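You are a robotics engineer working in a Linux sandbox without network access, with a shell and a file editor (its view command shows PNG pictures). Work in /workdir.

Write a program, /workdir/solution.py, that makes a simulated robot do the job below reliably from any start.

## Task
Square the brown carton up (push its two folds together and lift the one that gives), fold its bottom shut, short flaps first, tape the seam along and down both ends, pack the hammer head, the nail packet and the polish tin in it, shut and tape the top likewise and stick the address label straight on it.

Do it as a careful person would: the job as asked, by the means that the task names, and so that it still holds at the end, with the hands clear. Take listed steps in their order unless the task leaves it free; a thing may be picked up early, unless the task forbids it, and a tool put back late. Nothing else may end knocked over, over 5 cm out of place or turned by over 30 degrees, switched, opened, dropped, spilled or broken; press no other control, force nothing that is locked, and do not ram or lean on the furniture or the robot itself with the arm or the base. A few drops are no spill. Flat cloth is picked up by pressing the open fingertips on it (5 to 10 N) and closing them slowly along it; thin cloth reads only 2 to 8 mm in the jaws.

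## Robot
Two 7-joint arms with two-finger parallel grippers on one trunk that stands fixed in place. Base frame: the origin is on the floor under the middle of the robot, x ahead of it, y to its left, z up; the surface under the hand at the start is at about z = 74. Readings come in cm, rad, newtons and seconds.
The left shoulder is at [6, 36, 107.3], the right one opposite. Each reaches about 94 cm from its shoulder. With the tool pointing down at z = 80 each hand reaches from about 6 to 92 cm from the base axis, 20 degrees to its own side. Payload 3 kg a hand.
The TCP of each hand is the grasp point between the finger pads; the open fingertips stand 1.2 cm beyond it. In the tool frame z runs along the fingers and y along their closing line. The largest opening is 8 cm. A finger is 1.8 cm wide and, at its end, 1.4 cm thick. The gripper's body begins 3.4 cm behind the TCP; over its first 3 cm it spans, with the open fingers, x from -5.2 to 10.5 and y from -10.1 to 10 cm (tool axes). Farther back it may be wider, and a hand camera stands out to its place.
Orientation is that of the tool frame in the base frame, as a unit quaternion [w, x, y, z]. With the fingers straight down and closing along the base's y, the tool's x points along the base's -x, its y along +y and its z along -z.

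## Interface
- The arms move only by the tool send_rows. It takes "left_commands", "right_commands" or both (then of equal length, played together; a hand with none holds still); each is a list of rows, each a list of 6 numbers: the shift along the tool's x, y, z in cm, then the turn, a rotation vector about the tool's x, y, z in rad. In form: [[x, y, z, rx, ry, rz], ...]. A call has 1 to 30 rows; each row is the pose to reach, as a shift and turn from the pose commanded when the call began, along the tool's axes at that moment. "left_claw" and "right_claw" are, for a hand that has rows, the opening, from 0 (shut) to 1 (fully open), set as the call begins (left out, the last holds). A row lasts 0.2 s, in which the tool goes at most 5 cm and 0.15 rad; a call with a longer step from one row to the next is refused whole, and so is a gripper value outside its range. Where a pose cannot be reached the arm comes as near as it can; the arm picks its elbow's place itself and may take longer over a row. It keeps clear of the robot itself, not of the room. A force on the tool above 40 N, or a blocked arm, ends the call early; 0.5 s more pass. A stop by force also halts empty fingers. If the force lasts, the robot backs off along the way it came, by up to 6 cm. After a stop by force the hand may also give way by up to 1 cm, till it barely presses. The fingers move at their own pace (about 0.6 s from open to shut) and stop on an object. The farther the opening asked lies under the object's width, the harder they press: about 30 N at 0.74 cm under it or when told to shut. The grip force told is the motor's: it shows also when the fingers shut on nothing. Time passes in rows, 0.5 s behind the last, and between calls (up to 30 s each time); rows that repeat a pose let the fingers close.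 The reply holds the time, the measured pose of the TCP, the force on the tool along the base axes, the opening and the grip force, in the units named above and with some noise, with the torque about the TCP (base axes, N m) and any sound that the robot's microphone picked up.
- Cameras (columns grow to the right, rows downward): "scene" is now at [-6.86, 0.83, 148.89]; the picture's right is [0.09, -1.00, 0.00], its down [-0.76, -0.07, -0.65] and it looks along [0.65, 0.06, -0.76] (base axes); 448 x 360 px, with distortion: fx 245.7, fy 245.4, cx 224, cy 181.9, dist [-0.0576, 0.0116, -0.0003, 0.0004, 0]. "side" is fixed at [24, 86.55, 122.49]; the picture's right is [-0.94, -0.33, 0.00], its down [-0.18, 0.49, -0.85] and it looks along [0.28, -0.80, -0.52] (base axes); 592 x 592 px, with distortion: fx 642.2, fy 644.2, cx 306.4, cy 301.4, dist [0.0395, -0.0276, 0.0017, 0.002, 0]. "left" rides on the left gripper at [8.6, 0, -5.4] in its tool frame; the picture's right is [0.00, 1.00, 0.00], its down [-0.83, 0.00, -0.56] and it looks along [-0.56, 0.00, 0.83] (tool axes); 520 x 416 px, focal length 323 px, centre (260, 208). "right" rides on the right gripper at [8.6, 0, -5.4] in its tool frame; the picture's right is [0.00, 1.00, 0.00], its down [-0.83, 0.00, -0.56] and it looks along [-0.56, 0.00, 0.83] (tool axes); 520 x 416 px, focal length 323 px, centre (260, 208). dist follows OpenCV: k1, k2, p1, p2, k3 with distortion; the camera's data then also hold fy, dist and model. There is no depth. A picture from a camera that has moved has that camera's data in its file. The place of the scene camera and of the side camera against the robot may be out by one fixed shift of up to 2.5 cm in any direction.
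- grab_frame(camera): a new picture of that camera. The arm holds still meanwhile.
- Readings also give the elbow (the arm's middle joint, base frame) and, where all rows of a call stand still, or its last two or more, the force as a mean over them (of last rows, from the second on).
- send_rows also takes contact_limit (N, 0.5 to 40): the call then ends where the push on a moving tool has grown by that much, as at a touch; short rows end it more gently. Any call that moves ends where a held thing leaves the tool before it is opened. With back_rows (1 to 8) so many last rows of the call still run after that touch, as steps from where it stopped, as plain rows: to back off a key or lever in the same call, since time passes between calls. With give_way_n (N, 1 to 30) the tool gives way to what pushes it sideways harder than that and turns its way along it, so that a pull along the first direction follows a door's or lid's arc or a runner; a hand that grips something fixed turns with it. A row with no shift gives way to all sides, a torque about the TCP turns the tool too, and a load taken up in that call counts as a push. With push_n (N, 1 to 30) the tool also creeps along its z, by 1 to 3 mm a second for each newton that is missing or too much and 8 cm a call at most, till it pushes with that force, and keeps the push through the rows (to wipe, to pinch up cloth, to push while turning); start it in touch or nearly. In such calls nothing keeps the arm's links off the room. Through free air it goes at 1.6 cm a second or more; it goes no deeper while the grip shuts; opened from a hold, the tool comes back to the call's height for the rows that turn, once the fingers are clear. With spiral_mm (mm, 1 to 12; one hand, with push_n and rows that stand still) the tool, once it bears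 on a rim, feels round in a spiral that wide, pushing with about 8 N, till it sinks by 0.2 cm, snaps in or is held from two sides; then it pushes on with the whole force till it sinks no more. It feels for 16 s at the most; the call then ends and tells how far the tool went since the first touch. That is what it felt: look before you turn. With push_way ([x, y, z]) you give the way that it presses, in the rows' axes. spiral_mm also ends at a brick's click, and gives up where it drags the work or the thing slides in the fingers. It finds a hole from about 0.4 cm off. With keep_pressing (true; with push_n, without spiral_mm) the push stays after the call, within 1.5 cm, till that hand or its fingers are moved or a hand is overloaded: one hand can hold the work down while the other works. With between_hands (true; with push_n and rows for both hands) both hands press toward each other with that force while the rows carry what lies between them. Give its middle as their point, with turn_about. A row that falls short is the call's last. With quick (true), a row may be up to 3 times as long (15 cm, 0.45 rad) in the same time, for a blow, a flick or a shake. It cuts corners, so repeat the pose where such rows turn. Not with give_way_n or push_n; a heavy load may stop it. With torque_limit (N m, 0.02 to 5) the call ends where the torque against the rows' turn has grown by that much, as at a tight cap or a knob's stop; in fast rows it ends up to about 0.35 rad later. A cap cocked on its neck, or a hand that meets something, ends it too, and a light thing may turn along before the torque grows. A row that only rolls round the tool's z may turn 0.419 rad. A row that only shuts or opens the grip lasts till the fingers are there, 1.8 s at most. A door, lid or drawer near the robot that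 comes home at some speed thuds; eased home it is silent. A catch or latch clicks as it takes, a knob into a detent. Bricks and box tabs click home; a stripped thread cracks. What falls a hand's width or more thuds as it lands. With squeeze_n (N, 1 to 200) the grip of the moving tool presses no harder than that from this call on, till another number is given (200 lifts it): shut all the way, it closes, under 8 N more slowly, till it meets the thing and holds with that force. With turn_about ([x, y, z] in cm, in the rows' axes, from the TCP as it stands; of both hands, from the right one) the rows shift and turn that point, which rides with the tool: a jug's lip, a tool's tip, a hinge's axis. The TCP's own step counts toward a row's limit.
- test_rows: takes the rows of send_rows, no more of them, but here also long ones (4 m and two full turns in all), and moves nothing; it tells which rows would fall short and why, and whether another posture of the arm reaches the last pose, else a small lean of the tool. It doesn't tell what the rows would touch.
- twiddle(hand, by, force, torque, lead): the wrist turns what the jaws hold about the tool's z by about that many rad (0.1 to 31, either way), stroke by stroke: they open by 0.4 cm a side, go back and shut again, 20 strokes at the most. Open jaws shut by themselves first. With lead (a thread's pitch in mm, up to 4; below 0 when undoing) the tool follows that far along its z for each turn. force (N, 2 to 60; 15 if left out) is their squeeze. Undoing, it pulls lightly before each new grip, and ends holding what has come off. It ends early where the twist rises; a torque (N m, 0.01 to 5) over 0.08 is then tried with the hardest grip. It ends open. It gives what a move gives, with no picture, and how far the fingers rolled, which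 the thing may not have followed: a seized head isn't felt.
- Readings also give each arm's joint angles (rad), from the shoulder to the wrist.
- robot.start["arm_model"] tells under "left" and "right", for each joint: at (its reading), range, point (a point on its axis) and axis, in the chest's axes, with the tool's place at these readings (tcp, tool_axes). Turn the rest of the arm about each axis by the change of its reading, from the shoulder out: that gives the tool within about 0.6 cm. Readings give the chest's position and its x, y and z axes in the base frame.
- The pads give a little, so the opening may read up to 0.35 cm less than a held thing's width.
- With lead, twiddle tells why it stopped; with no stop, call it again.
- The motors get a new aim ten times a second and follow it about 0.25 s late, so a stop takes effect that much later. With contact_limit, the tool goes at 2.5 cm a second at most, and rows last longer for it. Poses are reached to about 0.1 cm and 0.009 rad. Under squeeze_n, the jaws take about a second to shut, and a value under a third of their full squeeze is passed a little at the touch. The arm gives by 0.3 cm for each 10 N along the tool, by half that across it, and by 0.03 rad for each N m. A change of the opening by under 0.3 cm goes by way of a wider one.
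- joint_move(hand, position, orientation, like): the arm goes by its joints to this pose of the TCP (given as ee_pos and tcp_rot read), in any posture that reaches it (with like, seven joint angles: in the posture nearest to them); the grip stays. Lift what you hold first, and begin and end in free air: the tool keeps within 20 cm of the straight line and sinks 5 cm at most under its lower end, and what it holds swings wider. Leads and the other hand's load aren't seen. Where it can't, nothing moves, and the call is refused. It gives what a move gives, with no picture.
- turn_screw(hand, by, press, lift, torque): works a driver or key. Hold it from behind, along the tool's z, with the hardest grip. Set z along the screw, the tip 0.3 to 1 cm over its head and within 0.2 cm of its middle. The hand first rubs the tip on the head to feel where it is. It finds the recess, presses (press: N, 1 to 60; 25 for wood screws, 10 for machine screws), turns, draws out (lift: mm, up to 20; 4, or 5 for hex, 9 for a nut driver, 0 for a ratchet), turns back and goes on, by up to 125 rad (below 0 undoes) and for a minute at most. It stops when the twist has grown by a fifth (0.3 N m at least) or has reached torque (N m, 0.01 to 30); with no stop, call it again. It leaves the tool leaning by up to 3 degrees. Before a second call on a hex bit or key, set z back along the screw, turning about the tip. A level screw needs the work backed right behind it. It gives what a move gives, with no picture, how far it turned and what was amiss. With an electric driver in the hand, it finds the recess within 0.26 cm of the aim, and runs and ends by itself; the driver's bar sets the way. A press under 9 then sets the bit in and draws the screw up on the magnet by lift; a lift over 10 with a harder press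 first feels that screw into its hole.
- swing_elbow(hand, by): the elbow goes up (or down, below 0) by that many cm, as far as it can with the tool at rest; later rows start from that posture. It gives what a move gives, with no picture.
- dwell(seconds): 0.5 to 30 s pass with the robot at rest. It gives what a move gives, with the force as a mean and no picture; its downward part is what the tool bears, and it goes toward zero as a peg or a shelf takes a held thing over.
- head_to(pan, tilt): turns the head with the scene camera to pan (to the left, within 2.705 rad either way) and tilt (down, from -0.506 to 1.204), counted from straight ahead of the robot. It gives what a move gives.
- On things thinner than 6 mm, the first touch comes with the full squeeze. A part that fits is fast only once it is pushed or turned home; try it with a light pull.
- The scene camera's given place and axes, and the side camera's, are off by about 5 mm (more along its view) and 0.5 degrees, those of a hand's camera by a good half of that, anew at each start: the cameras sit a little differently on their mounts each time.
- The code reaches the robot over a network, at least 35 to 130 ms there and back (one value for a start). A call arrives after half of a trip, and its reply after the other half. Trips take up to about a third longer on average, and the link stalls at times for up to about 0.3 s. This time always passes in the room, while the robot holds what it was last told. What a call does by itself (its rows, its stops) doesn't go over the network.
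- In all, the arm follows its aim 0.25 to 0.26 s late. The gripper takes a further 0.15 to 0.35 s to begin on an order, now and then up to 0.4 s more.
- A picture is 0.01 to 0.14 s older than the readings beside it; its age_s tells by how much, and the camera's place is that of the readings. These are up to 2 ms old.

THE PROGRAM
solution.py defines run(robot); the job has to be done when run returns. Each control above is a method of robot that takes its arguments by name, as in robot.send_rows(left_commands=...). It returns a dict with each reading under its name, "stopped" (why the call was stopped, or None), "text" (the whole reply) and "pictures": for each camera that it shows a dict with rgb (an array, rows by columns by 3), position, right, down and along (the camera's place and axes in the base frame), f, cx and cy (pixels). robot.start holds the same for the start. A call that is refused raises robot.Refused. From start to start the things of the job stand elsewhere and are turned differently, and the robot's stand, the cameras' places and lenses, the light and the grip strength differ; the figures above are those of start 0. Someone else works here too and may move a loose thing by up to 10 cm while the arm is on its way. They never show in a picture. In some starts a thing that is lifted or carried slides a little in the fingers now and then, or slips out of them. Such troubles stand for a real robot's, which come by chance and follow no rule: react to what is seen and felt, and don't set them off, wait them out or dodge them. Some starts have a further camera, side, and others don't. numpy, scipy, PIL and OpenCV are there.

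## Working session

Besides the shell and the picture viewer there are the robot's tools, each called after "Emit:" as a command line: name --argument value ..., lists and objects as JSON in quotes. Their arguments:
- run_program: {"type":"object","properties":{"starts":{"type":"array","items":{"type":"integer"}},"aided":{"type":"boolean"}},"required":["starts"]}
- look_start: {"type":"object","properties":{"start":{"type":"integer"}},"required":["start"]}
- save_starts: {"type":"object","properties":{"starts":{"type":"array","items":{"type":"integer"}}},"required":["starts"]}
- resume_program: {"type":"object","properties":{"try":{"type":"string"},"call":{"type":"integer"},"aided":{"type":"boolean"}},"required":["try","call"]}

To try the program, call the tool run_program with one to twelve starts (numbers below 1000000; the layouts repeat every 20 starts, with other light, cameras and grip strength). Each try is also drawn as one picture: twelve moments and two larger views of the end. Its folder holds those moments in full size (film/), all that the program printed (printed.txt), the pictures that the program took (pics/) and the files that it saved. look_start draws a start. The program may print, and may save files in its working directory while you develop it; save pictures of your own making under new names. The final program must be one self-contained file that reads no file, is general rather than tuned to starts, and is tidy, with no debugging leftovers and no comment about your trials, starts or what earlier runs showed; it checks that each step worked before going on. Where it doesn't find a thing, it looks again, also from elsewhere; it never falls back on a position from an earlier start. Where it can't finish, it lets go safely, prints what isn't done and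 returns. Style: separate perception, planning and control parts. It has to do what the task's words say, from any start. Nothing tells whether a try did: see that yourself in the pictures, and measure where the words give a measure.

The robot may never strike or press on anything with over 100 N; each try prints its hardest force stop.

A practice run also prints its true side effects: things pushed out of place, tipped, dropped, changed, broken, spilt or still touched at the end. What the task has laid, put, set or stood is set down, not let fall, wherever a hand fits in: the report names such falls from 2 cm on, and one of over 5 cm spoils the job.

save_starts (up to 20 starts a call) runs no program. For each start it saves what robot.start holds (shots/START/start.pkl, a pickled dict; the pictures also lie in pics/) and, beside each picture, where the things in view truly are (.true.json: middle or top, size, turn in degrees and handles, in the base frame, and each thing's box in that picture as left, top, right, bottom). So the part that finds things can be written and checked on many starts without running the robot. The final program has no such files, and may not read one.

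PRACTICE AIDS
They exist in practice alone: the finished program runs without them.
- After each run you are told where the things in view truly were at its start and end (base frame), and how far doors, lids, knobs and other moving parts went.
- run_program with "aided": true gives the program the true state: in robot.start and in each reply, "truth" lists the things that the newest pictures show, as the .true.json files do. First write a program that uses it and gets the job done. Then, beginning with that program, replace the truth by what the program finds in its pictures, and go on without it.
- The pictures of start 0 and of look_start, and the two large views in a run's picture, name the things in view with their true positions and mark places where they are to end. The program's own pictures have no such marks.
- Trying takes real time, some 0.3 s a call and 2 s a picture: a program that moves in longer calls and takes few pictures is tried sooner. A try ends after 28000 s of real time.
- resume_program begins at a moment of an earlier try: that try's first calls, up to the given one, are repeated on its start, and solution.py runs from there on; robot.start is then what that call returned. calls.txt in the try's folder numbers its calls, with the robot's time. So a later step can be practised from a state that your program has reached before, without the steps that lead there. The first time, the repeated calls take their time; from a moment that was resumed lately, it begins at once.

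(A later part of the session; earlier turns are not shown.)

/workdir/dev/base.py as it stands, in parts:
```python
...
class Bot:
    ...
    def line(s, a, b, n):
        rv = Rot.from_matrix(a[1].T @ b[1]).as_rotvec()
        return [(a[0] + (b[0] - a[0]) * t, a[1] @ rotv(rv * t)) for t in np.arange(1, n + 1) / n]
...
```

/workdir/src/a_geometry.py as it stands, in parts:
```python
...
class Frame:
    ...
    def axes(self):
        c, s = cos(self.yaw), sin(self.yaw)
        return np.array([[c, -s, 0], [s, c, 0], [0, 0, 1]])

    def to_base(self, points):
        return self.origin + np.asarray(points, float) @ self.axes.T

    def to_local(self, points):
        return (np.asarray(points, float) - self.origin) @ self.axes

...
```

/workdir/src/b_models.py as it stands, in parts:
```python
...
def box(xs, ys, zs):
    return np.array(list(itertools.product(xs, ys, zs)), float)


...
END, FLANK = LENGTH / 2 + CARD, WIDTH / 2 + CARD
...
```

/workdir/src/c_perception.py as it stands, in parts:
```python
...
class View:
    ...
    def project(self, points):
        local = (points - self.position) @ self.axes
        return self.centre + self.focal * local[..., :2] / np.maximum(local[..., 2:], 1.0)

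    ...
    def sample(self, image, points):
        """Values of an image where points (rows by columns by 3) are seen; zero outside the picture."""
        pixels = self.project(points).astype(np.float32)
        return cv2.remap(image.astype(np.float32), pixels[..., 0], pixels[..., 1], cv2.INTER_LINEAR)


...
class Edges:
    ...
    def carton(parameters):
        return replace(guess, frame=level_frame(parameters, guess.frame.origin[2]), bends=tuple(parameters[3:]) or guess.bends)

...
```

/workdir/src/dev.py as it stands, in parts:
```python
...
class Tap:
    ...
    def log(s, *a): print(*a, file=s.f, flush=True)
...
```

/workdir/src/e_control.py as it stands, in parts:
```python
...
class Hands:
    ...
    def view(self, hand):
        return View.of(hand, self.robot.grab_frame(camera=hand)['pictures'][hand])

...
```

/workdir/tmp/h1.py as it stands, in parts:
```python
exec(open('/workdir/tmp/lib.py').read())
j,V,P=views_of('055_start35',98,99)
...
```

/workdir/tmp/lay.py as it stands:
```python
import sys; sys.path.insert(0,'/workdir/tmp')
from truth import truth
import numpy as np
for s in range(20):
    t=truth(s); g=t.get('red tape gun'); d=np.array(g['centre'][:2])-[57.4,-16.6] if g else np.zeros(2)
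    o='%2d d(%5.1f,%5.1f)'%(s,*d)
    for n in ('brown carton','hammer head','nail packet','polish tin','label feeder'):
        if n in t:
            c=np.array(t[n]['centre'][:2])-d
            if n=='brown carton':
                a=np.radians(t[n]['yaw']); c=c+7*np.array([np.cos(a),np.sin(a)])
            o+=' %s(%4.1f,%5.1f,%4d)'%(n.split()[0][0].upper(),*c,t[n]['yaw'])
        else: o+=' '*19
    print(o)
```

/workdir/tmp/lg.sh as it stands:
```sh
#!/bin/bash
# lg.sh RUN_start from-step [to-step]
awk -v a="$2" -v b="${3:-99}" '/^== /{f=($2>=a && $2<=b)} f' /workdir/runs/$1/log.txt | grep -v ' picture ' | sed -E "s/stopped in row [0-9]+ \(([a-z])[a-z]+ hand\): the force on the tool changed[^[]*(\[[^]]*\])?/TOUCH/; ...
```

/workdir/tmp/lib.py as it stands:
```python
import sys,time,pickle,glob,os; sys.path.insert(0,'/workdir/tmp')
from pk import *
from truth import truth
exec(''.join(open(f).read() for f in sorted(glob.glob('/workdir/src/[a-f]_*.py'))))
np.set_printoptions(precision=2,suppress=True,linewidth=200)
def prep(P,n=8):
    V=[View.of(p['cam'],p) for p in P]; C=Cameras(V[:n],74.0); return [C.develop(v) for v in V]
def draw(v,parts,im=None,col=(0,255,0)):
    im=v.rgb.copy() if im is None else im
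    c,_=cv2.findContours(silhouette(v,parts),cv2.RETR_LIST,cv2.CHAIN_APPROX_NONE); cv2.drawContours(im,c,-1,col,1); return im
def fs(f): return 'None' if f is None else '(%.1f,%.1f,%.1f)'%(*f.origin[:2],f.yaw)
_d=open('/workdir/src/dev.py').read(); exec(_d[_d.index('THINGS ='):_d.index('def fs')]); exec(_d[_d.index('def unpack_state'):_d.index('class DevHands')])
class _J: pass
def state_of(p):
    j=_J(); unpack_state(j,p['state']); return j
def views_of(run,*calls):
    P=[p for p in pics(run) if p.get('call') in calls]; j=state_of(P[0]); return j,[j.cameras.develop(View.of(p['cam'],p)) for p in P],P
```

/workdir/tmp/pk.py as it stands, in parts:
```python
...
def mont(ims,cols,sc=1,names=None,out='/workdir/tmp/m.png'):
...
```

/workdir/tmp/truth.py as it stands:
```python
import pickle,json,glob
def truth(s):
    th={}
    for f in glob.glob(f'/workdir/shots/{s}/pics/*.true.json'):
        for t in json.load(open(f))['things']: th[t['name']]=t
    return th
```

View /workdir/tmp/m.png

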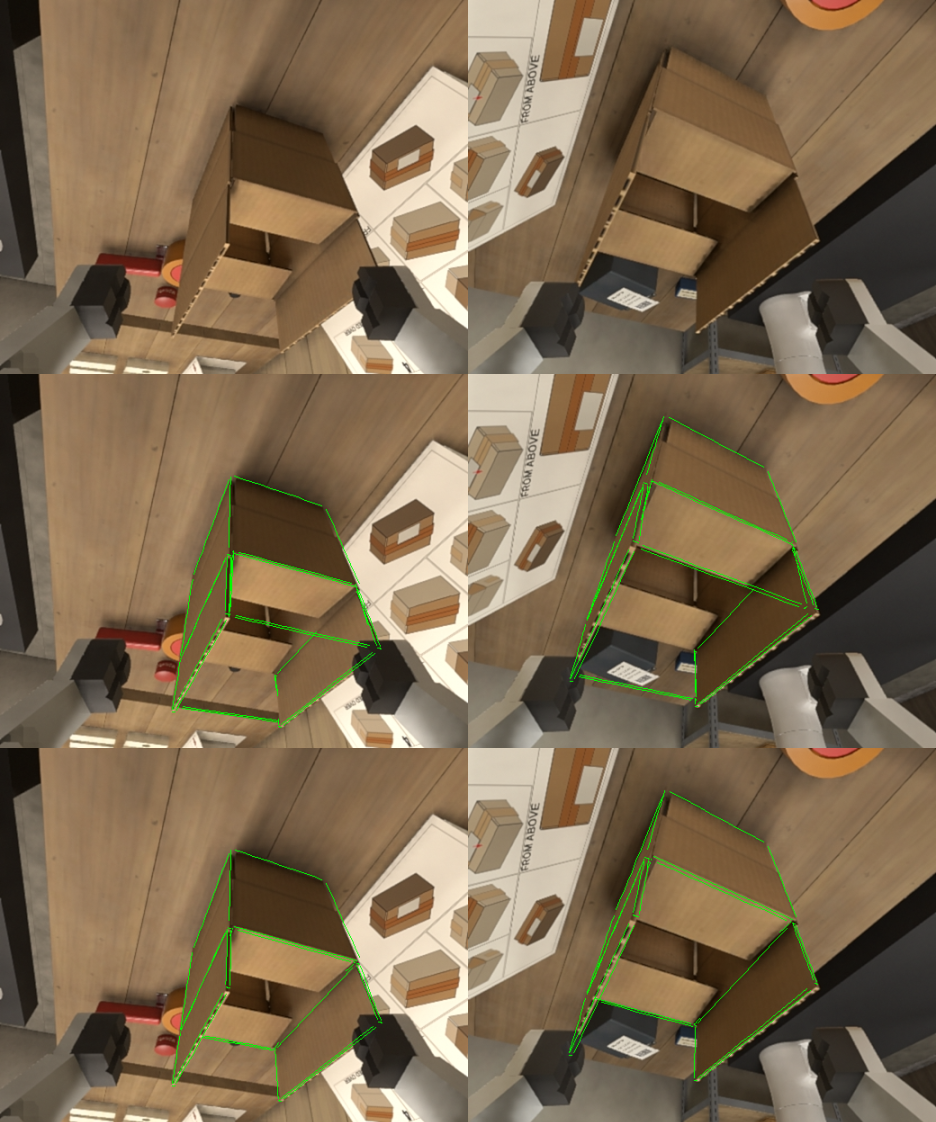

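```bash
cd /workdir && for s in 31 33 36 23 37 34; do echo "--- $s"; W=220 tmp/lg.sh 055_start$s 6 6 | awk '/found tape gun/{n++} n==1' | sed -E 's/ L\[[^]]*\] F\[[^]]*\] T[0-9.]+ w[0-9.]+//' | sed -n 5,18p; done
```

```text
--- 31
133 s6 R[-2.6 -33.3 29.2] F[1.3 0.5 -4.6] T0.25 w2.18 
134 s6 R[17.1 0.1 29.6] F[1. -0.6 -4.3] T0.10 w2.18 
135 s6 c R[15.6 0. 29.6] F[-0.2 0.7 -3.8] T0.12 w2.18 TOUCH
136 s6 R[15.2 -0.1 29.6] F[5.4 0.3 -3.6] T0.84 w2.25 
137 s6 R[15.2 -0.1 30.8] F[5. -0.1 -4.1] T0.77 w2.25 ['rip']
138 s6 R[15.2 -0.1 32.2] F[4.1 -0.2 -4.6] T0.73 w2.25 
139 s6 R[15.1 -0.1 32.2] F[5. 0.2 -5.1] T0.90 w2.22 
140 s6 R[12.4 -0.1 33.8] F[3.7 1. -4.1] T0.69 w2.23 ['rip']
141 s6 R[12.3 -0.1 33.8] F[5.4 0. -4.6] T0.89 w2.23 
142 s6 R[12.1 0.1 36.2] F[-0.1 -0.2 -3.9] T0.09 w2.20 
143 s6 R[11.5 0.1 35.9] F[0.1 -1.3 -3.3] T0.12 w2.20 
144 s6 p R[11.5 0.1 35.7] F[0.3 -0.4 2.7] T0.16 w2.20 ['rip']
145 s6 p R[9.3 0.1 35.7] F[0.9 0.4 3.8] T0.08 w2.20 ['rip']
 near: hands 1.6 fixed 18.0
--- 33
142 s6 R[-3.1 -32.2 29.1] F[0.3 0.3 -4.6] T0.27 w2.20 
143 s6 R[17. 0. 29.5] F[-0.9 0.7 -3.9] T0.08 w2.20 
144 s6 c R[15.3 -0. 29.7] F[1.4 0.2 -4.5] T0.10 w2.20 TOUCH
145 s6 R[15. -0.1 29.7] F[4.9 -0.1 -3.3] T0.72 w2.21 ['rip']
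146 s6 R[14.9 -0.1 30.9] F[4.6 0. -4.2] T0.71 w2.21 ['rip']
147 s6 R[15. -0.1 32.2] F[2.9 -0.5 -4.4] T0.54 w2.21 
148 s6 R[14.7 -0.1 32.2] F[5.1 0.2 -4.5] T0.74 w2.27 
149 s6 R[12.2 -0.1 33.9] F[3.2 -0.3 -3.5] T0.58 w2.26 ['rip']
150 s6 R[11.9 -0.1 33.9] F[4.5 -0.8 -2.9] T0.74 w2.27 
151 s6 R[12. 0. 36.2] F[-0.1 0.7 -4.5] T0.08 w2.21 
152 s6 R[11.4 0. 36. ] F[-0.1 0.1 -3.9] T0.11 w2.19 
153 s6 p R[11.4 0.1 35.8] F[0.3 -0.2 3.3] T0.16 w2.19 ['rip']
154 s6 p R[9.4 0. 35.8] F[1.1 -0.9 5.2] T0.19 w2.19 ['rip']
 near: hands 1.9 fixed 16.8
--- 36
98 s6 R[-0.7 -34.7 29.3] F[0.5 -0.2 -4.3] T0.20 w2.21 
99 s6 R[17.1 -0.1 29.2] F[-0.2 0.8 -5. ] T0.08 w2.21 
100 s6 c R[15.4 -0.1 29.7] F[1.3 -0.5 -4.8] T0.21 w2.21 TOUCH
101 s6 R[14.9 -0.1 29.5] F[4.3 0.1 -3.7] T0.68 w2.21 ['rip']
102 s6 R[14.8 0. 30.8] F[4.5 -1.1 -5. ] T0.71 w2.23 ['rip']
103 s6 R[14.8 -0. 32.2] F[4.6 -0.2 -4.5] T0.71 w2.23 
104 s6 R[12.4 -0. 33.8] F[4. 0.4 -3.9] T0.47 w2.25 ['rip']
105 s6 R[12.3 0. 33.8] F[4.3 0.6 -4. ] T0.63 w2.25 
106 s6 R[12.1 -0. 33.8] F[5.4 0.3 -3.7] T0.77 w2.24 
107 s6 R[11.8 -0.1 36.2] F[0.2 0.1 -3.9] T0.15 w2.23 
108 s6 R[11.4 0. 35.9] F[-0.2 -0.2 -3.8] T0.11 w2.23 
109 s6 p R[11.4 -0. 35.8] F[0.7 -0.7 3. ] T0.15 w2.19 ['rip']
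110 s6 p R[9.5 0.1 35.8] F[0.3 0.4 3.1] T0.10 w2.19 ['rip']
 near: hands 2.1 fixed 18.7
--- 23
129 s6 R[ 1.1 -33.7 29.1] F[-0. 0.9 -4.1] T0.28 w2.16 
130 s6 R[17.1 -0.1 29.8] F[-1. 0.2 -3.4] T0.06 w2.16 
131 s6 c R[15.2 -0.3 29.8] F[1.6 -0.6 -4.1] T0.23 w2.16 TOUCH
132 s6 R[14.9 -0.1 29.6] F[6.7 -0.2 -2.8] T1.10 w2.16 ['rip']
133 s6 R[15. -0.1 29.5] F[4.8 -0.4 -3.8] T0.94 w2.16 
134 s6 R[15. -0.1 30.8] F[5.6 -0.5 -4.7] T0.91 w2.16 ['rip']
135 s6 R[15.1 -0.1 32.1] F[4.6 -0.4 -4.5] T0.75 w2.16 
136 s6 R[12.6 0. 33.7] F[4.8 0.4 -4.7] T0.76 w2.16 ['rip']
137 s6 R[11.8 -0. 36.2] F[0.2 0.6 -3.8] T0.12 w2.16 ['rip']
138 s6 R[11.2 0.1 35.9] F[0. 1.2 -4.1] T0.07 w2.16 
139 s6 p R[11.3 0.1 35.7] F[0.1 -1.1 3.2] T0.24 w2.16 
140 s6 p R[9.4 0.1 35.7] F[1.1 0. 2.6] T0.10 w2.16 ['rip']
 near: hands 2.2 fixed 19.2
141 s6 p R[6.9 0.1 35.7] F[0.5 0.1 3. ] T0.08 w2.16 ['rip']
--- 37
101 s6 R[-7. -32. 29.6] F[-0.3 -0.3 -3.9] T0.30 w2.20 
102 s6 R[16.5 0.1 29.7] F[0.3 -0.1 -3.3] T0.10 w2.20 
103 s6 c R[15.3 0. 29.6] F[0.5 -0. -3.5] T0.16 w2.20 TOUCH
104 s6 R[14.8 -0.1 29.7] F[5.7 0.2 -3.8] T0.95 w2.22 
105 s6 R[14.8 -0.1 30.9] F[5.2 -0.2 -4.2] T0.89 w2.22 ['rip']
106 s6 R[14.8 -0.2 32.2] F[5.8 -0.6 -4.9] T0.95 w2.22 
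107 s6 R[12.3 -0.2 33.8] F[4.9 -0. -4.5] T0.77 w2.22 ['rip']
108 s6 R[11.7 -0. 36.4] F[0.3 0.2 -4.6] T0.09 w2.21 
109 s6 R[11.2 -0. 36. ] F[0.2 -0. -3.4] T0.06 w2.21 
110 s6 p R[11.2 -0.1 35.6] F[0. -0.6 3.9] T0.22 w2.21 ['rip']
111 s6 p R[9.2 -0.1 35.7] F[1.5 -0. 4.6] T0.10 w2.21 ['rip']
 near: hands 2.0 fixed 18.8
112 s6 p R[6.7 -0.1 35.6] F[1.1 -0.4 2.9] T0.13 w2.21 ['rip']
 near: hands 1.3 fixed 9.8
--- 34
159 s6 R[-3.3 -32.8 29.2] F[-0. -0.3 -3.2] T0.26 w2.19 
160 s6 R[17. 0.1 29.7] F[0.3 0.2 -3.8] T0.07 w2.19 
161 s6 c R[15.3 -0. 29.7] F[1.3 0.4 -3.9] T0.20 w2.19 TOUCH
162 s6 R[14.9 -0. 29.5] F[6.1 -0.5 -3.7] T1.09 w2.19 ['rip']
163 s6 R[14.9 -0.1 30.9] F[6.7 -0.5 -4.3] T1.01 w2.19 ['rip']
164 s6 R[15. -0.1 30.8] F[5.2 -0.7 -4.3] T0.80 w2.19 
165 s6 R[15. -0. 32.1] F[5.5 0.3 -5.1] T0.82 w2.19 
166 s6 R[12.5 0. 33.8] F[5.4 -0.2 -4. ] T0.80 w2.19 ['rip']
167 s6 R[11.8 0. 36.2] F[-1. 0.1 -4.3] T0.08 w2.21 
168 s6 R[11.3 -0. 36. ] F[-0.7 -0.7 -3. ] T0.10 w2.21 
169 s6 p R[11.3 -0. 35.7] F[0.3 -0.2 3.6] T0.20 w2.21 ['rip']
170 s6 p R[9.4 -0. 35.7] F[1.1 -0.1 4. ] T0.09 w2.21 ['rip']
 near: hands 1.4 fixed 18.3
171 s6 p R[6.9 -0. 35.7] F[1.1 -0.4 2.6] T0.09 w2.21 ['rip']
```

```bash
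cd /workdir && cat > tmp/h2.py <<'E'
exec(open('/workdir/tmp/lib.py').read())
import re
ims=[];names=[]
for s in (31,33,36,23,37,34):
    run='055_start%d'%s
    L=open('/workdir/runs/%s/log.txt'%run).read().split('\n')
    k=[i for i,l in enumerate(L) if 'NOTE tape' in l][0]
    calls=[int(l.split()[0]) for l in L[:k] if 'picture' in l][-4:]
    j,V,P=views_of(run,calls[2])
    v=V[0]; K=j.carton.frame; top=j.carton.stance.top
    im=v.rgb.copy()
    for y in (-2.4,2.4):
        a,b=v.project(K.to_base([(END,y,top),(END,y,top-4.5)])); cv2.line(im,tuple(np.rint(a).astype(int)),tuple(np.rint(b).astype(int)),(0,255,0),1)
    c=v.project(K.to_base((END,0,top-2))).astype(int); x0,y0=np.clip(c-(100,100),0,(320,216))
    ims.append(im[y0:y0+200,x0:x0+200]); names.append(run+' '+L[k][13:].replace('np.float64',''))
mont(ims,3,2,names)
E
python tmp/h2.py
```

```text
(no output)
```

View /workdir/tmp/m.png

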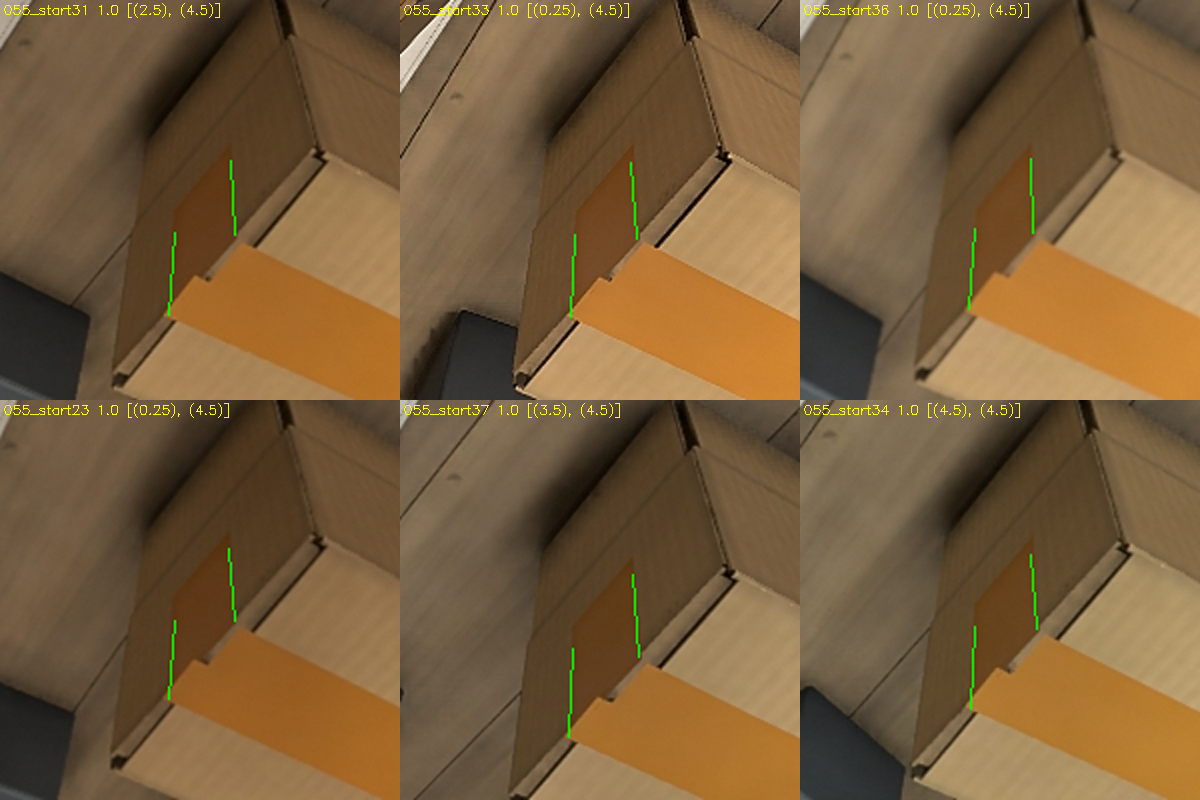

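```bash
cd /workdir && cat > tmp/h3.py <<'E'
exec(open('/workdir/tmp/lib.py').read())
def tape_at(views, points, across):
    """How much warmer than the card beside it a strip is, along its length."""
    def warmth(offsets):
        grid = points[:, None] + np.outer(offsets, across)
        weights = [view.sample(view.valid, grid) for view in views]
        return (sum(view.sample(view.tint @ (1, 1, 0), grid) * w for view, w in zip(views, weights)) / (sum(weights) + 1e-6)).mean(axis=1)
    return warmth((-1.2, -0.6, 0.6, 1.2)) - warmth((-5.5,-4.5, -3.5, 3.5, 4.5,5.5))
for run in sorted(r for r in os.listdir('runs') if r[:3] in('054','055')):
    L=open('/workdir/runs/%s/log.txt'%run).read().split('\n')
    for k in [i for i,l in enumerate(L) if 'NOTE tape' in l]:
        calls=[int(l.split()[0]) for l in L[:k] if 'picture' in l][-4:]
        j,V,P=views_of(run,*calls); j=state_of(P[-1])
        K=j.carton.frame; top=j.carton.stance.top; o=''
        s=tape_at(V,K.to_base(box(np.arange(-9.5,9.6,0.5),(0,),(top,))),K.axes[:,1]); o+='seam %.2f..%.2f '%(s.min(),s.max())
        for side in(1,-1):
            F=[v for v in V if side*K.to_local(v.position)[0]>END+3]
            s=tape_at(F,K.to_base(box((side*END,),(0,),top-np.arange(0.5,8.6,1))),K.axes[:,1]); o+='| '+' '.join('%.2f'%x for x in s)
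        print(run,'%4.1f'%top,o)
E
python tmp/h3.py
```

```text
054_start20 16.4 seam 0.43..0.74 | 0.50 0.40 0.40 0.42 0.49 0.47 0.02 0.00 0.00| 0.65 0.61 0.56 0.56 0.55 0.54 0.12 0.00 0.01
054_start20  9.5 seam 0.45..0.74 | 0.54 0.42 0.47 0.49 0.50 0.52 0.58 0.68 0.71| 0.61 0.67 0.65 0.63 0.61 0.58 0.55 0.52 0.56
054_start21 16.4 seam 0.41..0.76 | 0.41 0.37 0.41 0.38 0.43 0.46 0.02 0.00 0.01| 0.66 0.63 0.60 0.57 0.55 0.55 0.13 -0.00 0.01
054_start21  9.5 seam 0.42..0.75 | 0.52 0.41 0.43 0.48 0.54 0.55 0.60 0.68 0.76| 0.75 0.70 0.68 0.64 0.64 0.61 0.58 0.57 0.63
054_start22 16.4 seam 0.40..0.76 | 0.59 0.46 0.48 0.50 0.49 0.58 0.02 0.00 0.01| 0.65 0.57 0.53 0.52 0.52 0.55 0.13 0.00 -0.00
054_start22  9.5 seam 0.42..0.74 | 0.51 0.47 0.43 0.37 0.32 0.30 0.33 0.37 0.44| 0.78 0.68 0.61 0.59 0.59 0.57 0.54 0.55 0.64
054_start24 16.4 seam 0.43..0.74 | 0.46 0.42 0.47 0.48 0.54 0.13 -0.01 -0.03 -0.00| 0.50 0.78 0.60 0.59 0.56 0.55 0.50 0.06 -0.01
054_start24  9.5 seam 0.43..0.73 | 0.53 0.47 0.48 0.50 0.51 0.55 0.59 0.71 0.78| 0.70 0.66 0.63 0.60 0.57 0.55 0.51 0.49 0.56
054_start26 16.4 seam 0.40..0.79 | 0.43 0.40 0.44 0.48 0.53 0.36 -0.01 -0.01 -0.00| 0.60 0.72 0.68 0.66 0.63 0.63 0.28 0.01 -0.00
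054_start29 16.4 seam 0.42..0.75 | 0.50 0.45 0.43 0.43 0.46 0.59 0.08 0.00 -0.02| 0.69 0.58 0.56 0.54 0.54 0.51 0.06 0.01 0.02
054_start29  9.5 seam 0.43..0.75 | 0.48 0.42 0.45 0.48 0.49 0.54 0.56 0.62 0.74| 0.74 0.71 0.67 0.66 0.65 0.61 0.58 0.57 0.62
055_start23 16.4 seam 0.44..0.75 | 0.38 0.17 0.18 0.26 0.32 0.35 0.07 -0.01 -0.02| 0.67 0.61 0.60 0.58 0.57 0.54 0.10 0.00 0.01
055_start23 16.4 seam 0.44..0.76 | 0.49 0.33 0.38 0.42 0.45 0.49 0.01 -0.00 -0.01| 0.63 0.59 0.57 0.55 0.54 0.52 0.15 0.00 0.01
055_start23  9.5 seam 0.44..0.73 | 0.47 0.47 0.42 0.42 0.40 0.41 0.45 0.48 0.50| 0.71 0.66 0.63 0.60 0.58 0.55 0.52 0.49 0.58
055_start25 16.4 seam 0.42..0.76 | 0.48 0.42 0.47 0.49 0.54 0.35 0.02 -0.00 0.01| 0.55 0.56 0.51 0.50 0.49 0.48 0.20 0.00 -0.00
055_start25  9.5 seam 0.44..0.74 | 0.59 0.49 0.47 0.47 0.47 0.50 0.53 0.61 0.65| 0.62 0.61 0.61 0.59 0.57 0.55 0.53 0.53 0.57
055_start31 16.4 seam 0.35..0.75 | 0.42 0.30 0.35 0.41 0.43 0.46 0.01 -0.01 -0.01| 0.69 0.64 0.60 0.57 0.56 0.56 0.09 0.00 0.01
055_start31 16.4 seam 0.35..0.75 | 0.40 0.28 0.36 0.41 0.43 0.49 0.03 0.00 -0.01| 0.72 0.65 0.60 0.57 0.57 0.54 0.07 -0.00 0.01
055_start31 16.4 seam 0.35..0.75 | 0.41 0.31 0.37 0.42 0.42 0.43 0.02 0.00 -0.00| 0.71 0.65 0.63 0.61 0.59 0.57 0.08 -0.00 0.00
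055_start33 16.4 seam 0.39..0.73 | 0.35 0.19 0.18 0.24 0.30 0.35 0.05 0.00 0.01| 0.72 0.63 0.60 0.57 0.55 0.56 0.12 0.00 -0.00
055_start34 16.4 seam 0.41..0.75 | 0.47 0.41 0.43 0.44 0.45 0.53 0.02 -0.00 -0.01| 0.70 0.68 0.65 0.62 0.60 0.59 0.13 0.00 -0.00
055_start34  9.5 seam 0.40..0.75 | 0.50 0.41 0.45 0.50 0.52 0.58 0.63 0.73 0.84| 0.77 0.72 0.68 0.67 0.64 0.63 0.59 0.59 0.65
055_start36 16.4 seam 0.43..0.74 | 0.34 0.19 0.19 0.26 0.32 0.27 0.03 -0.01 -0.01| 0.65 0.63 0.59 0.57 0.57 0.56 0.13 0.00 0.01
055_start36 16.4 seam 0.43..0.74 | 0.45 0.39 0.44 0.39 0.42 0.44 0.01 -0.00 -0.01| 0.70 0.62 0.58 0.57 0.57 0.52 0.08 0.00 0.00
055_start36  9.5 seam 0.43..0.71 | 0.44 0.37 0.39 0.47 0.50 0.55 0.60 0.68 0.73| 0.72 0.66 0.63 0.60 0.58 0.55 0.51 0.48 0.51
055_start37 16.4 seam 0.41..0.75 | 0.45 0.34 0.43 0.45 0.45 0.51 0.01 0.01 0.00| 0.68 0.64 0.63 0.61 0.59 0.56 0.09 0.00 0.01
055_start37  9.5 seam 0.44..0.73 | 0.53 0.41 0.45 0.48 0.55 0.58 0.65 0.74 0.83| 0.75 0.71 0.67 0.65 0.63 0.60 0.55 0.54 0.63
055_start39 16.4 seam 0.38..0.76 | 0.47 0.38 0.38 0.41 0.50 0.36 0.00 0.00 0.02| 0.64 0.65 0.62 0.61 0.60 0.59 0.17 0.00 -0.01
055_start39  9.5 seam 0.42..0.72 | 0.53 0.39 0.41 0.46 0.50 0.53 0.59 0.63 0.70| 0.72 0.69 0.65 0.63 0.61 0.60 0.58 0.57 0.63
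```

```bash
cd /workdir && sed -i 's/F=\[v for v in V if side\*K.to_local(v.position)\[0\]>END+3\]/F=[V[2 if side>0 else 3]]; o+=str([round(side*K.to_local(v.position)[0]) for v in V])/' tmp/h3.py && python tmp/h3.py | grep -E "055_start(23|31|33|36|37)" | cut -c1-120
```

```text
055_start23 16.4 seam 0.44..0.75 [-10, 14, 21, -21]| 0.47 0.33 0.36 0.40 0.43 0.52 0.05 -0.01 -0.02[10, -14, -21, 21]| 0
055_start23 16.4 seam 0.44..0.76 [-9, 13, 21, -21]| 0.49 0.33 0.38 0.42 0.45 0.49 0.01 -0.00 -0.01[9, -13, -21, 21]| 0.6
055_start23  9.5 seam 0.44..0.73 [-10, 14, 21, -21]| 0.47 0.42 0.41 0.48 0.54 0.58 0.64 0.69 0.75[10, -14, -21, 21]| 0.7
055_start31 16.4 seam 0.35..0.75 [-8, 11, 21, -21]| 0.42 0.30 0.35 0.41 0.43 0.46 0.01 -0.01 -0.01[8, -11, -21, 21]| 0.6
055_start31 16.4 seam 0.35..0.75 [-8, 11, 21, -21]| 0.40 0.28 0.36 0.41 0.43 0.49 0.03 0.00 -0.01[8, -11, -21, 21]| 0.72
055_start31 16.4 seam 0.35..0.75 [-8, 11, 21, -21]| 0.41 0.31 0.37 0.42 0.42 0.43 0.02 0.00 -0.00[8, -11, -21, 21]| 0.71
055_start33 16.4 seam 0.39..0.73 [-9, 14, 21, -21]| 0.33 0.22 0.28 0.35 0.41 0.50 0.02 0.00 0.01[9, -14, -21, 21]| 0.72 
055_start36 16.4 seam 0.43..0.74 [-9, 13, 21, -21]| 0.42 0.37 0.39 0.37 0.42 0.38 0.01 -0.01 -0.01[9, -13, -21, 21]| 0.6
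055_start36 16.4 seam 0.43..0.74 [-9, 13, 21, -22]| 0.45 0.39 0.44 0.39 0.42 0.44 0.01 -0.00 -0.01[9, -13, -21, 22]| 0.7
055_start36  9.5 seam 0.43..0.71 [-10, 13, 21, -21]| 0.44 0.37 0.39 0.47 0.50 0.55 0.60 0.68 0.73[10, -13, -21, 21]| 0.7
055_start37 16.4 seam 0.41..0.75 [-7, 11, 21, -20]| 0.45 0.34 0.43 0.45 0.45 0.51 0.01 0.01 0.00[7, -11, -21, 20]| 0.68 
055_start37  9.5 seam 0.44..0.73 [-8, 12, 21, -21]| 0.53 0.41 0.45 0.48 0.55 0.58 0.65 0.74 0.83[8, -12, -21, 21]| 0.75 
```

```bash
cd /workdir && W=250 tmp/lg.sh 055_start33 6 6 | tail -14; W=250 tmp/lg.sh 055_start36 6 6 | grep -A8 TROUBLE; grep -h "LIM\|out of reach\|short by" runs/055*/log.txt | cut -c1-60 | awk '{print $2}' | sort | uniq -c
```

```text
176 s6 L[0.1 6.1 17.7] F[0.6 -0.2 15.5] T0.18 w6.45 R[-3.2 -32. 3.2] F[-0.6 -0. 1.1] T0.04 w3.20 
177 s6 L[0.1 6.1 17.7] F[-1.5 1. 17. ] T0.19 w6.45 R[-3.1 -32. 17.3] F[0.5 -0.8 -0.3] T0.03 w3.20 
178 s6 L[0.1 8.2 21. ] F[0.1 -0.2 -0.9] T0.03 w6.45 
179 s6 L[-6.2 16. 32.8] F[-0.1 0.1 0. ] T0.01 w8.02 R[ 9. -15. 32.8] F[0.2 -0.2 0.4] T0.03 w8.01 
 carton (47.8,3.8,-0.6) [90 90 90] true (47.9,3.7,-2.8) bbf=91 btf=1 bw=92 fbf=90 ftf=0 lbf=98 ltf=0 lw=88 rbf=97 rtf=0 rw=88
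182 s6 R[17. -10.8 28.2] F[-0.6 -0.1 -0.5] T0.04 w8.01 
184 s6 R[-16.2 -9.5 30.3] F[0.2 -0.3 0.3] T0.05 w8.01 
 NOTE tape 1.0 [np.float64(0.25), np.float64(4.5)]
 TROUBLE the tape does not run along the seam and down both ends ['shut_and_tape', 'check']
186 s6 L[-6. 16. 36.8] F[-0.4 -0.2 -0.7] T0.03 w8.02 R[-16.5 -9.8 34.2] F[0.3 -0.1 0.3] T0.05 w8.01 
187 s6 L[-5.6 15.5 32.8] F[0.3 0.8 0.1] T0.04 w8.02 R[ 8.9 -15.5 32.7] F[-0.4 0.3 -1.1] T0.02 w8.01 
 carton (47.9,3.8,-0.0) [-92. 75. 87.] true (47.9,3.7,-2.8) bbf=91 btf=1 bw=92 fbf=90 ftf=0 lbf=98 ltf=0 lw=88 rbf=97 rtf=0 rw=88
190 s6 L[0.2 2.6 17.8] F[0.2 -0.7 5.5] T0.09 w8.02 stopped in row 11 (left hand): FORCE at 51 N
 TROUBLE a move was stopped (stopped in row 11 (left hand): FORCE at 51 N
 TROUBLE the tape does not run along the seam and down both ends ['shut_and_tape', 'check']
141 s6 L[-6.1 15.9 36.7] F[0. -0.4 1. ] T0.06 w8.00 R[-16.4 -9.6 34.2] F[0.1 0.4 -0.4] T0.05 w8.01 
142 s6 L[-5.7 15.5 32.8] F[0.5 0. -0.1] T0.03 w8.00 R[ 9.1 -15.5 33. ] F[-1. 0.3 0. ] T0.04 w8.01 
 carton (50.9,5.7,-0.1) [55. 54. 86.] true (50.8,5.8,-2.8) bbf=90 btf=1 bw=93 fbf=90 ftf=0 lbf=96 ltf=0 lw=87 rbf=95 rtf=-0 rw=87
145 s6 L[2.1 12. 25.1] F[0.3 0.4 0.2] T0.02 w1.01 R[ 7.6 -12.3 25. ] F[0.3 -0.7 1.5] T0.05 w0.99 
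146 s6 L[1.9 10.9 21.8] F[0.8 -0.4 0.3] T0.02 w1.01 R[ 7.4 -11. 21.8] F[0.1 0.2 0.2] T0.04 w0.99 
147 s6 c L[1.9 3.3 19.1] F[-0.4 0.5 0. ] T0.06 w1.01 R[7.4 -3.5 19. ] F[0.8 0.6 0. ] T0.07 w0.99 
148 s6 L[2. 3.5 17.9] F[0.3 -1.6 1.3] T0.03 w1.01 R[7.4 -3.8 17.8] F[-0.4 0.2 2.8] T0.01 w1.00 
149 s6 dwel L[2. 3.5 17.9] F[0.1 -1.8 2.3] T0.05 w1.01 R[7.4 -3.8 17.8] F[-0.3 0.2 2.1] T0.01 w1.00 
      2 s11
      1 s14
      1 s2
     39 s6
```

```bash
cd /workdir && cat tmp/dry.py; python tmp/lay.py 2>/dev/null | head -24
```

```text
"""kinematic dry run of the Job with ideal perception: joint margins and clearances per step"""
exec(open('/workdir/tmp/post.py').read())
LAY=pickle.load(open('/workdir/tmp/layouts.pkl','rb')); S0=pickle.load(open('/workdir/shots/0/start.pkl','rb'))
TH={t.name:t for t in (HAMMER,PACKET,TIN,GUN,FEEDER,LEAFLET,FLAT)}
def check(c,complaint):
    if not c and ('free place' in complaint or 'gets at' in complaint): raise Trouble(complaint)
def segdist(a,b,c,d):
    t=np.linspace(0,1,7)[:,None]; A=a+(b-a)*t; B=c+(d-c)*t; return np.linalg.norm(A[:,None]-B[None],axis=2).min()
class Bot: start=S0; Refused=ValueError
class DryHands(Hands):
    def __init__(s,robot):
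        super().__init__(robot); s.q={h:vec(*S0[h+'_joint angles']) for h in SIDE}; s.w={h:8. for h in SIDE}; s.rec={}; s.tag=''; s.rows=0; s.clear=True; s.trace=[]
    def note(s,key,v,extra=''):
        r=s.rec.setdefault(s.tag,{})
        if v<r.get(key,(99,))[0]: r[key]=(v,extra,s.where())
    def where(s):
        f=sys._getframe()
        while f and not isinstance(f.f_locals.get('self'),Job): f=f.f_back
        if f.f_code.co_name in ('sweep','roll'): f=f.f_back
        return '%s:%d'%(f.f_code.co_name,f.f_lineno-f.f_code.co_firstlineno)
    def pose(s,h): return s.aim[h] if hasattr(s,'aim') else super().pose(h)
    def force(s,h): return s.job.carton.frame.axes@vec(5.2,0,0) if s.job.held and s.job.carton and s.job.roller()[2]<s.job.carton.stance.top else np.zeros(3)
    def width(s,h): return s.w[h]
    def heard(s,x): return 'cut' if abs(s.aim['right'][1][2,0])>cos(42) else ''
    def wait(s,t): s.rows+=t*5
    def view(s,h): return None
    def unwind(s,h):
        s.q[h]=ik(h,*s.aim[h],Arm.EASY)[0] if s.job.always or np.abs(s.q[h][[2,4]]).max()>0.5 else s.q[h]
    def move(s,frame=BASE,step=4.5,swing=0.14,hold=1,opening=None,limits=None,**ways):
        W={h:[frame.pose(p) for p in w] for h,w in ways.items()}
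        s.rows+=len(next(iter(s._paths(W,step,swing,hold).values())))+3
        paths=s._paths(W,3.0,0.12,1)
        for h in ways:
            if opening is not None: s.w[h]=opening
        fixed=Obstacles([p for t,F in s.job.places.items() if t in (LEAFLET,FEEDER) or t is GUN and not s.job.gunning for p in F.place(t.bulk)])
        for k in range(len(next(iter(paths.values())))):
            for h in paths:
                s.aim[h]=paths[h][k]; q=globals()['step'](h,s.q[h],s.aim[h],2); m=margin(q); s.note(h[0].upper(),m.min(),'j%d%s'%(m.argmin()+1,'+' if q[m.argmin()]>RG[m.argmin()].mean() else '-'))
                if m.min()<-0.4: q=ik(h,*s.aim[h],Arm.EASY)[0]
                s.q[h]=q; s.trace.append((s.tag,h,q))
            if s.clear and k%2==0:
                B={h:[s.aim[h][0]+b@s.aim[h][1].T for b in hand_boxes(s.w[h])] for h in SIDE}
                if np.linalg.norm(s.aim['left'][0]-s.aim['right'][0])<38: s.note('hands',Obstacles(B['left']).clearance(hand_points(s.aim['right'],s.w['right'])))
                for h in paths: s.note('fixed',fixed.clearance(hand_points(s.aim[h],s.w[h])),h[0])
                if s.job.held and s.job.gunning: s.note('gun',fixed.clearance(s.aim['right'][0]+(cloud(GUN.bulk)-GUN_GRIP)@upright()@s.aim['right'][1].T))
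                L={h:fkj(h,s.q[h])[3] for h in SIDE}; ch={h:[L[h][1],L[h][3],L[h][5],L[h][6],s.aim[h][0]-8*s.aim[h][1][:,2]] for h in SIDE}
                s.note('arms',min(segdist(a,b,c,d) for a,b in zip(ch['left'],ch['left'][1:]) for c,d in zip(ch['right'],ch['right'][1:]))-12)
                for h in paths: s.note('links',min(fixed.clearance(np.linspace(ch[h][1],ch[h][2],5)),fixed.clearance(np.array(ch[h][2:4])),ch[h][2][2]-74,ch[h][3][2]-74)-6,h[0])
        return False
class DryJob(Job):
    always=False; gunning=False
    def view(s,h): return None
    def survey(self):
        self.photograph(SURVEY); P=LAY[self.k]; d=P['d']
        self.places={TH[n]:Frame(vec(*P[n][0],74),P[n][1]) for n in TH}; self.table=np.float32(box((33.5+d[0],103+d[0]),(-50+d[1],66+d[1]),(0,))[[0,1,3,2],None,:2])
    def find_again(s,t,v): return s.places[t]
    def look_at_carton(self,*a): self.look_out(); self.carton=self.expected or self.carton; self.expected=None; return []
    def take(s,t,*a): s.gunning=t is GUN; super().take(t,*a)
    def look_out(s): r=super().look_out(); s.gunning=False; return r
    def choose_site(s,*a): super().choose_site(*a); s.sites=getattr(s,'sites','')+fs(s.site)
    def drag(s,item,good): a=s.places[item]; super().drag(item,good); s.sites+=' drag %s %.0f '%(item.name,a.gap(s.places[item]))
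def coloured_area(*a): return 20
def measure_tape(*a): return 1,(4,4)
def find_thing(*a): return Frame(np.zeros(3))
def dry(k,J=DryJob,clear=True,first=0,last=99):
    j=J(Bot); j.k=k; j.hands=DryHands(Bot); j.hands.job=j; j.hands.clear=clear
    for i,(n,st) in enumerate(j.steps()[:1]+[('-',lambda:0)]+j.steps()[1:]):
        if i>last or 0<i<first: continue
        j.hands.tag='s%d'%i
        try: st()
        except Exception as e: print('  EXC',n,repr(e)); break
    return j
LIMITS=dict(L=0.12,R=0.12,hands=1.0,fixed=1.0,gun=1.0,arms=0.5,links=0.5)
def report(j):
    print(j.k,LAY[j.k]['d'].round(),'site',j.sites,'t=%ds'%(j.hands.rows/5))
    for t,r in j.hands.rec.items():
        o=['%s %.2f %s %s'%(k,*v) for k,v in r.items() if v[0]<LIMITS[k]]
        if o: print('   ',t,' | '.join(o))
if __name__=='__main__':
    for k in map(int,sys.argv[1:]): report(dry(k)); sys.stdout.flush()
 0 d(  0.0,  0.0) B(51.0, 12.0, -90) H(41.1, 45.2,-103) N(50.7, 35.5, -49) P(45.3,-30.5, -61) L(65.1, 43.0, -90)
 1 d( -5.0,  0.0) B(56.0, 13.6,-109) H(42.8, 51.4,  45) N(44.7, 41.4,  92) P(48.8,-34.0, -21) L(65.1, 43.0, -90)
 2 d(  5.0, -5.0) B(47.4, 11.1, -85) H(38.3, 42.7, -65) N(47.8, 45.8,-106) P(50.4,-34.0,  10) L(60.8, 43.2, -93)
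 3 d(  0.0,-10.0) B(57.6, 12.8, -58) H(56.1, 47.5,  76) N(43.3, 39.8, -48) P(42.1,-39.7,-179) L(66.5, 44.3, -90)
 4 d( -5.0,  0.0) B(49.8,  8.9, -60) H(51.4, 55.5, 118) N(49.0, 38.1,-124) P(64.6,-31.9,  51) L(65.7, 38.9,-106)
 5 d(  5.0,  5.0) B(51.0, 12.0, -90) H(68.4, 30.5,-160) N(51.1, 44.8, 142) P(50.4,-35.3, -51) L(65.1, 43.0, -90)
 6 d(-10.0,  5.0) B(50.1, 10.6, -63) H(52.8, 50.1, 115) N(54.6, 35.7, -75) P(44.3,-37.4,  46) L(67.4, 45.0, -79)
 7 d( -5.0,-10.0) B(46.4,  4.8,-115) H(50.6, 49.5,   4) N(46.5, 35.5,-142) P(44.0,-31.7,  47) L(65.7, 35.2,-110)
 8 d(  5.0,  0.0)                    H(47.2, 46.8,-155) N(42.7, 34.7,  12) P(57.5,-35.2,-135) L(62.9, 44.7, -59)
 9 d(  0.0,  0.0) B(51.0, 12.0, -90) H(37.1, 41.7,-105) N(50.7, 42.7, 149) P(36.3,-18.7, 102) L(65.1, 43.0, -90)
10 d( 15.0, -5.0) B(49.4,  9.8, -67) H(40.9, 33.2,-169) N(49.5, 45.1, 154) P(45.2,-35.2, -24)                   
11 d( -5.0,-10.0)                    H(42.8, 40.5,-101) N(49.6, 51.5,  58) P(53.7,-33.9, -70) L(65.1, 43.0, -90)
12 d(-10.0, -5.0) B(50.7,  9.4, -68) H(39.8, 42.6, -22) N(50.5, 43.9, -82) P(52.2,-34.0,-160) L(61.3, 37.2, -87)
13 d(-10.0,-10.0) B(50.8, 11.1,-115) H(40.0, 37.4,  92) N(43.5, 53.0,-155) P(36.4,-11.0,-164) L(60.2, 41.2, -84)
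14 d(  0.0,  0.0) B(52.9, 11.4, -71) H(34.3, 25.9, -97) N(40.7, 38.7, -44) P(39.0,-38.5, 136) L(57.0, 40.6,-107)
15 d(-10.0,-10.0) B(56.5,  9.3,-144) H(44.8, 35.1, -94) N(47.5, 48.0,-172) P(59.3,-33.0,-146) L(61.3, 45.8,-107)
16 d( -5.0,-10.0)                    H(41.5, 41.6,-180) N(51.3, 54.0, -56) P(36.4,-17.2,  16) L(68.8, 43.9,-100)
17 d(-10.0, -5.0) B(47.0,  6.6, -78) H(48.9, 39.8,  63) N(57.8, 35.4,  73) P(54.8,-33.1,-171) L(74.0, 41.9, -96)
18 d(  0.0,  0.0) B(49.8, 11.5, -56) H(53.1, 47.6,-130) N(48.8, 36.8, -11) P(49.3,-33.3, -55)                   
19 d(-10.0,-10.0) B(51.0, 12.0, -90) H(47.8, 49.3, -84) N(38.9, 35.2, -84) P(44.0,-36.2,  94) L(65.1, 43.0, -90)
```

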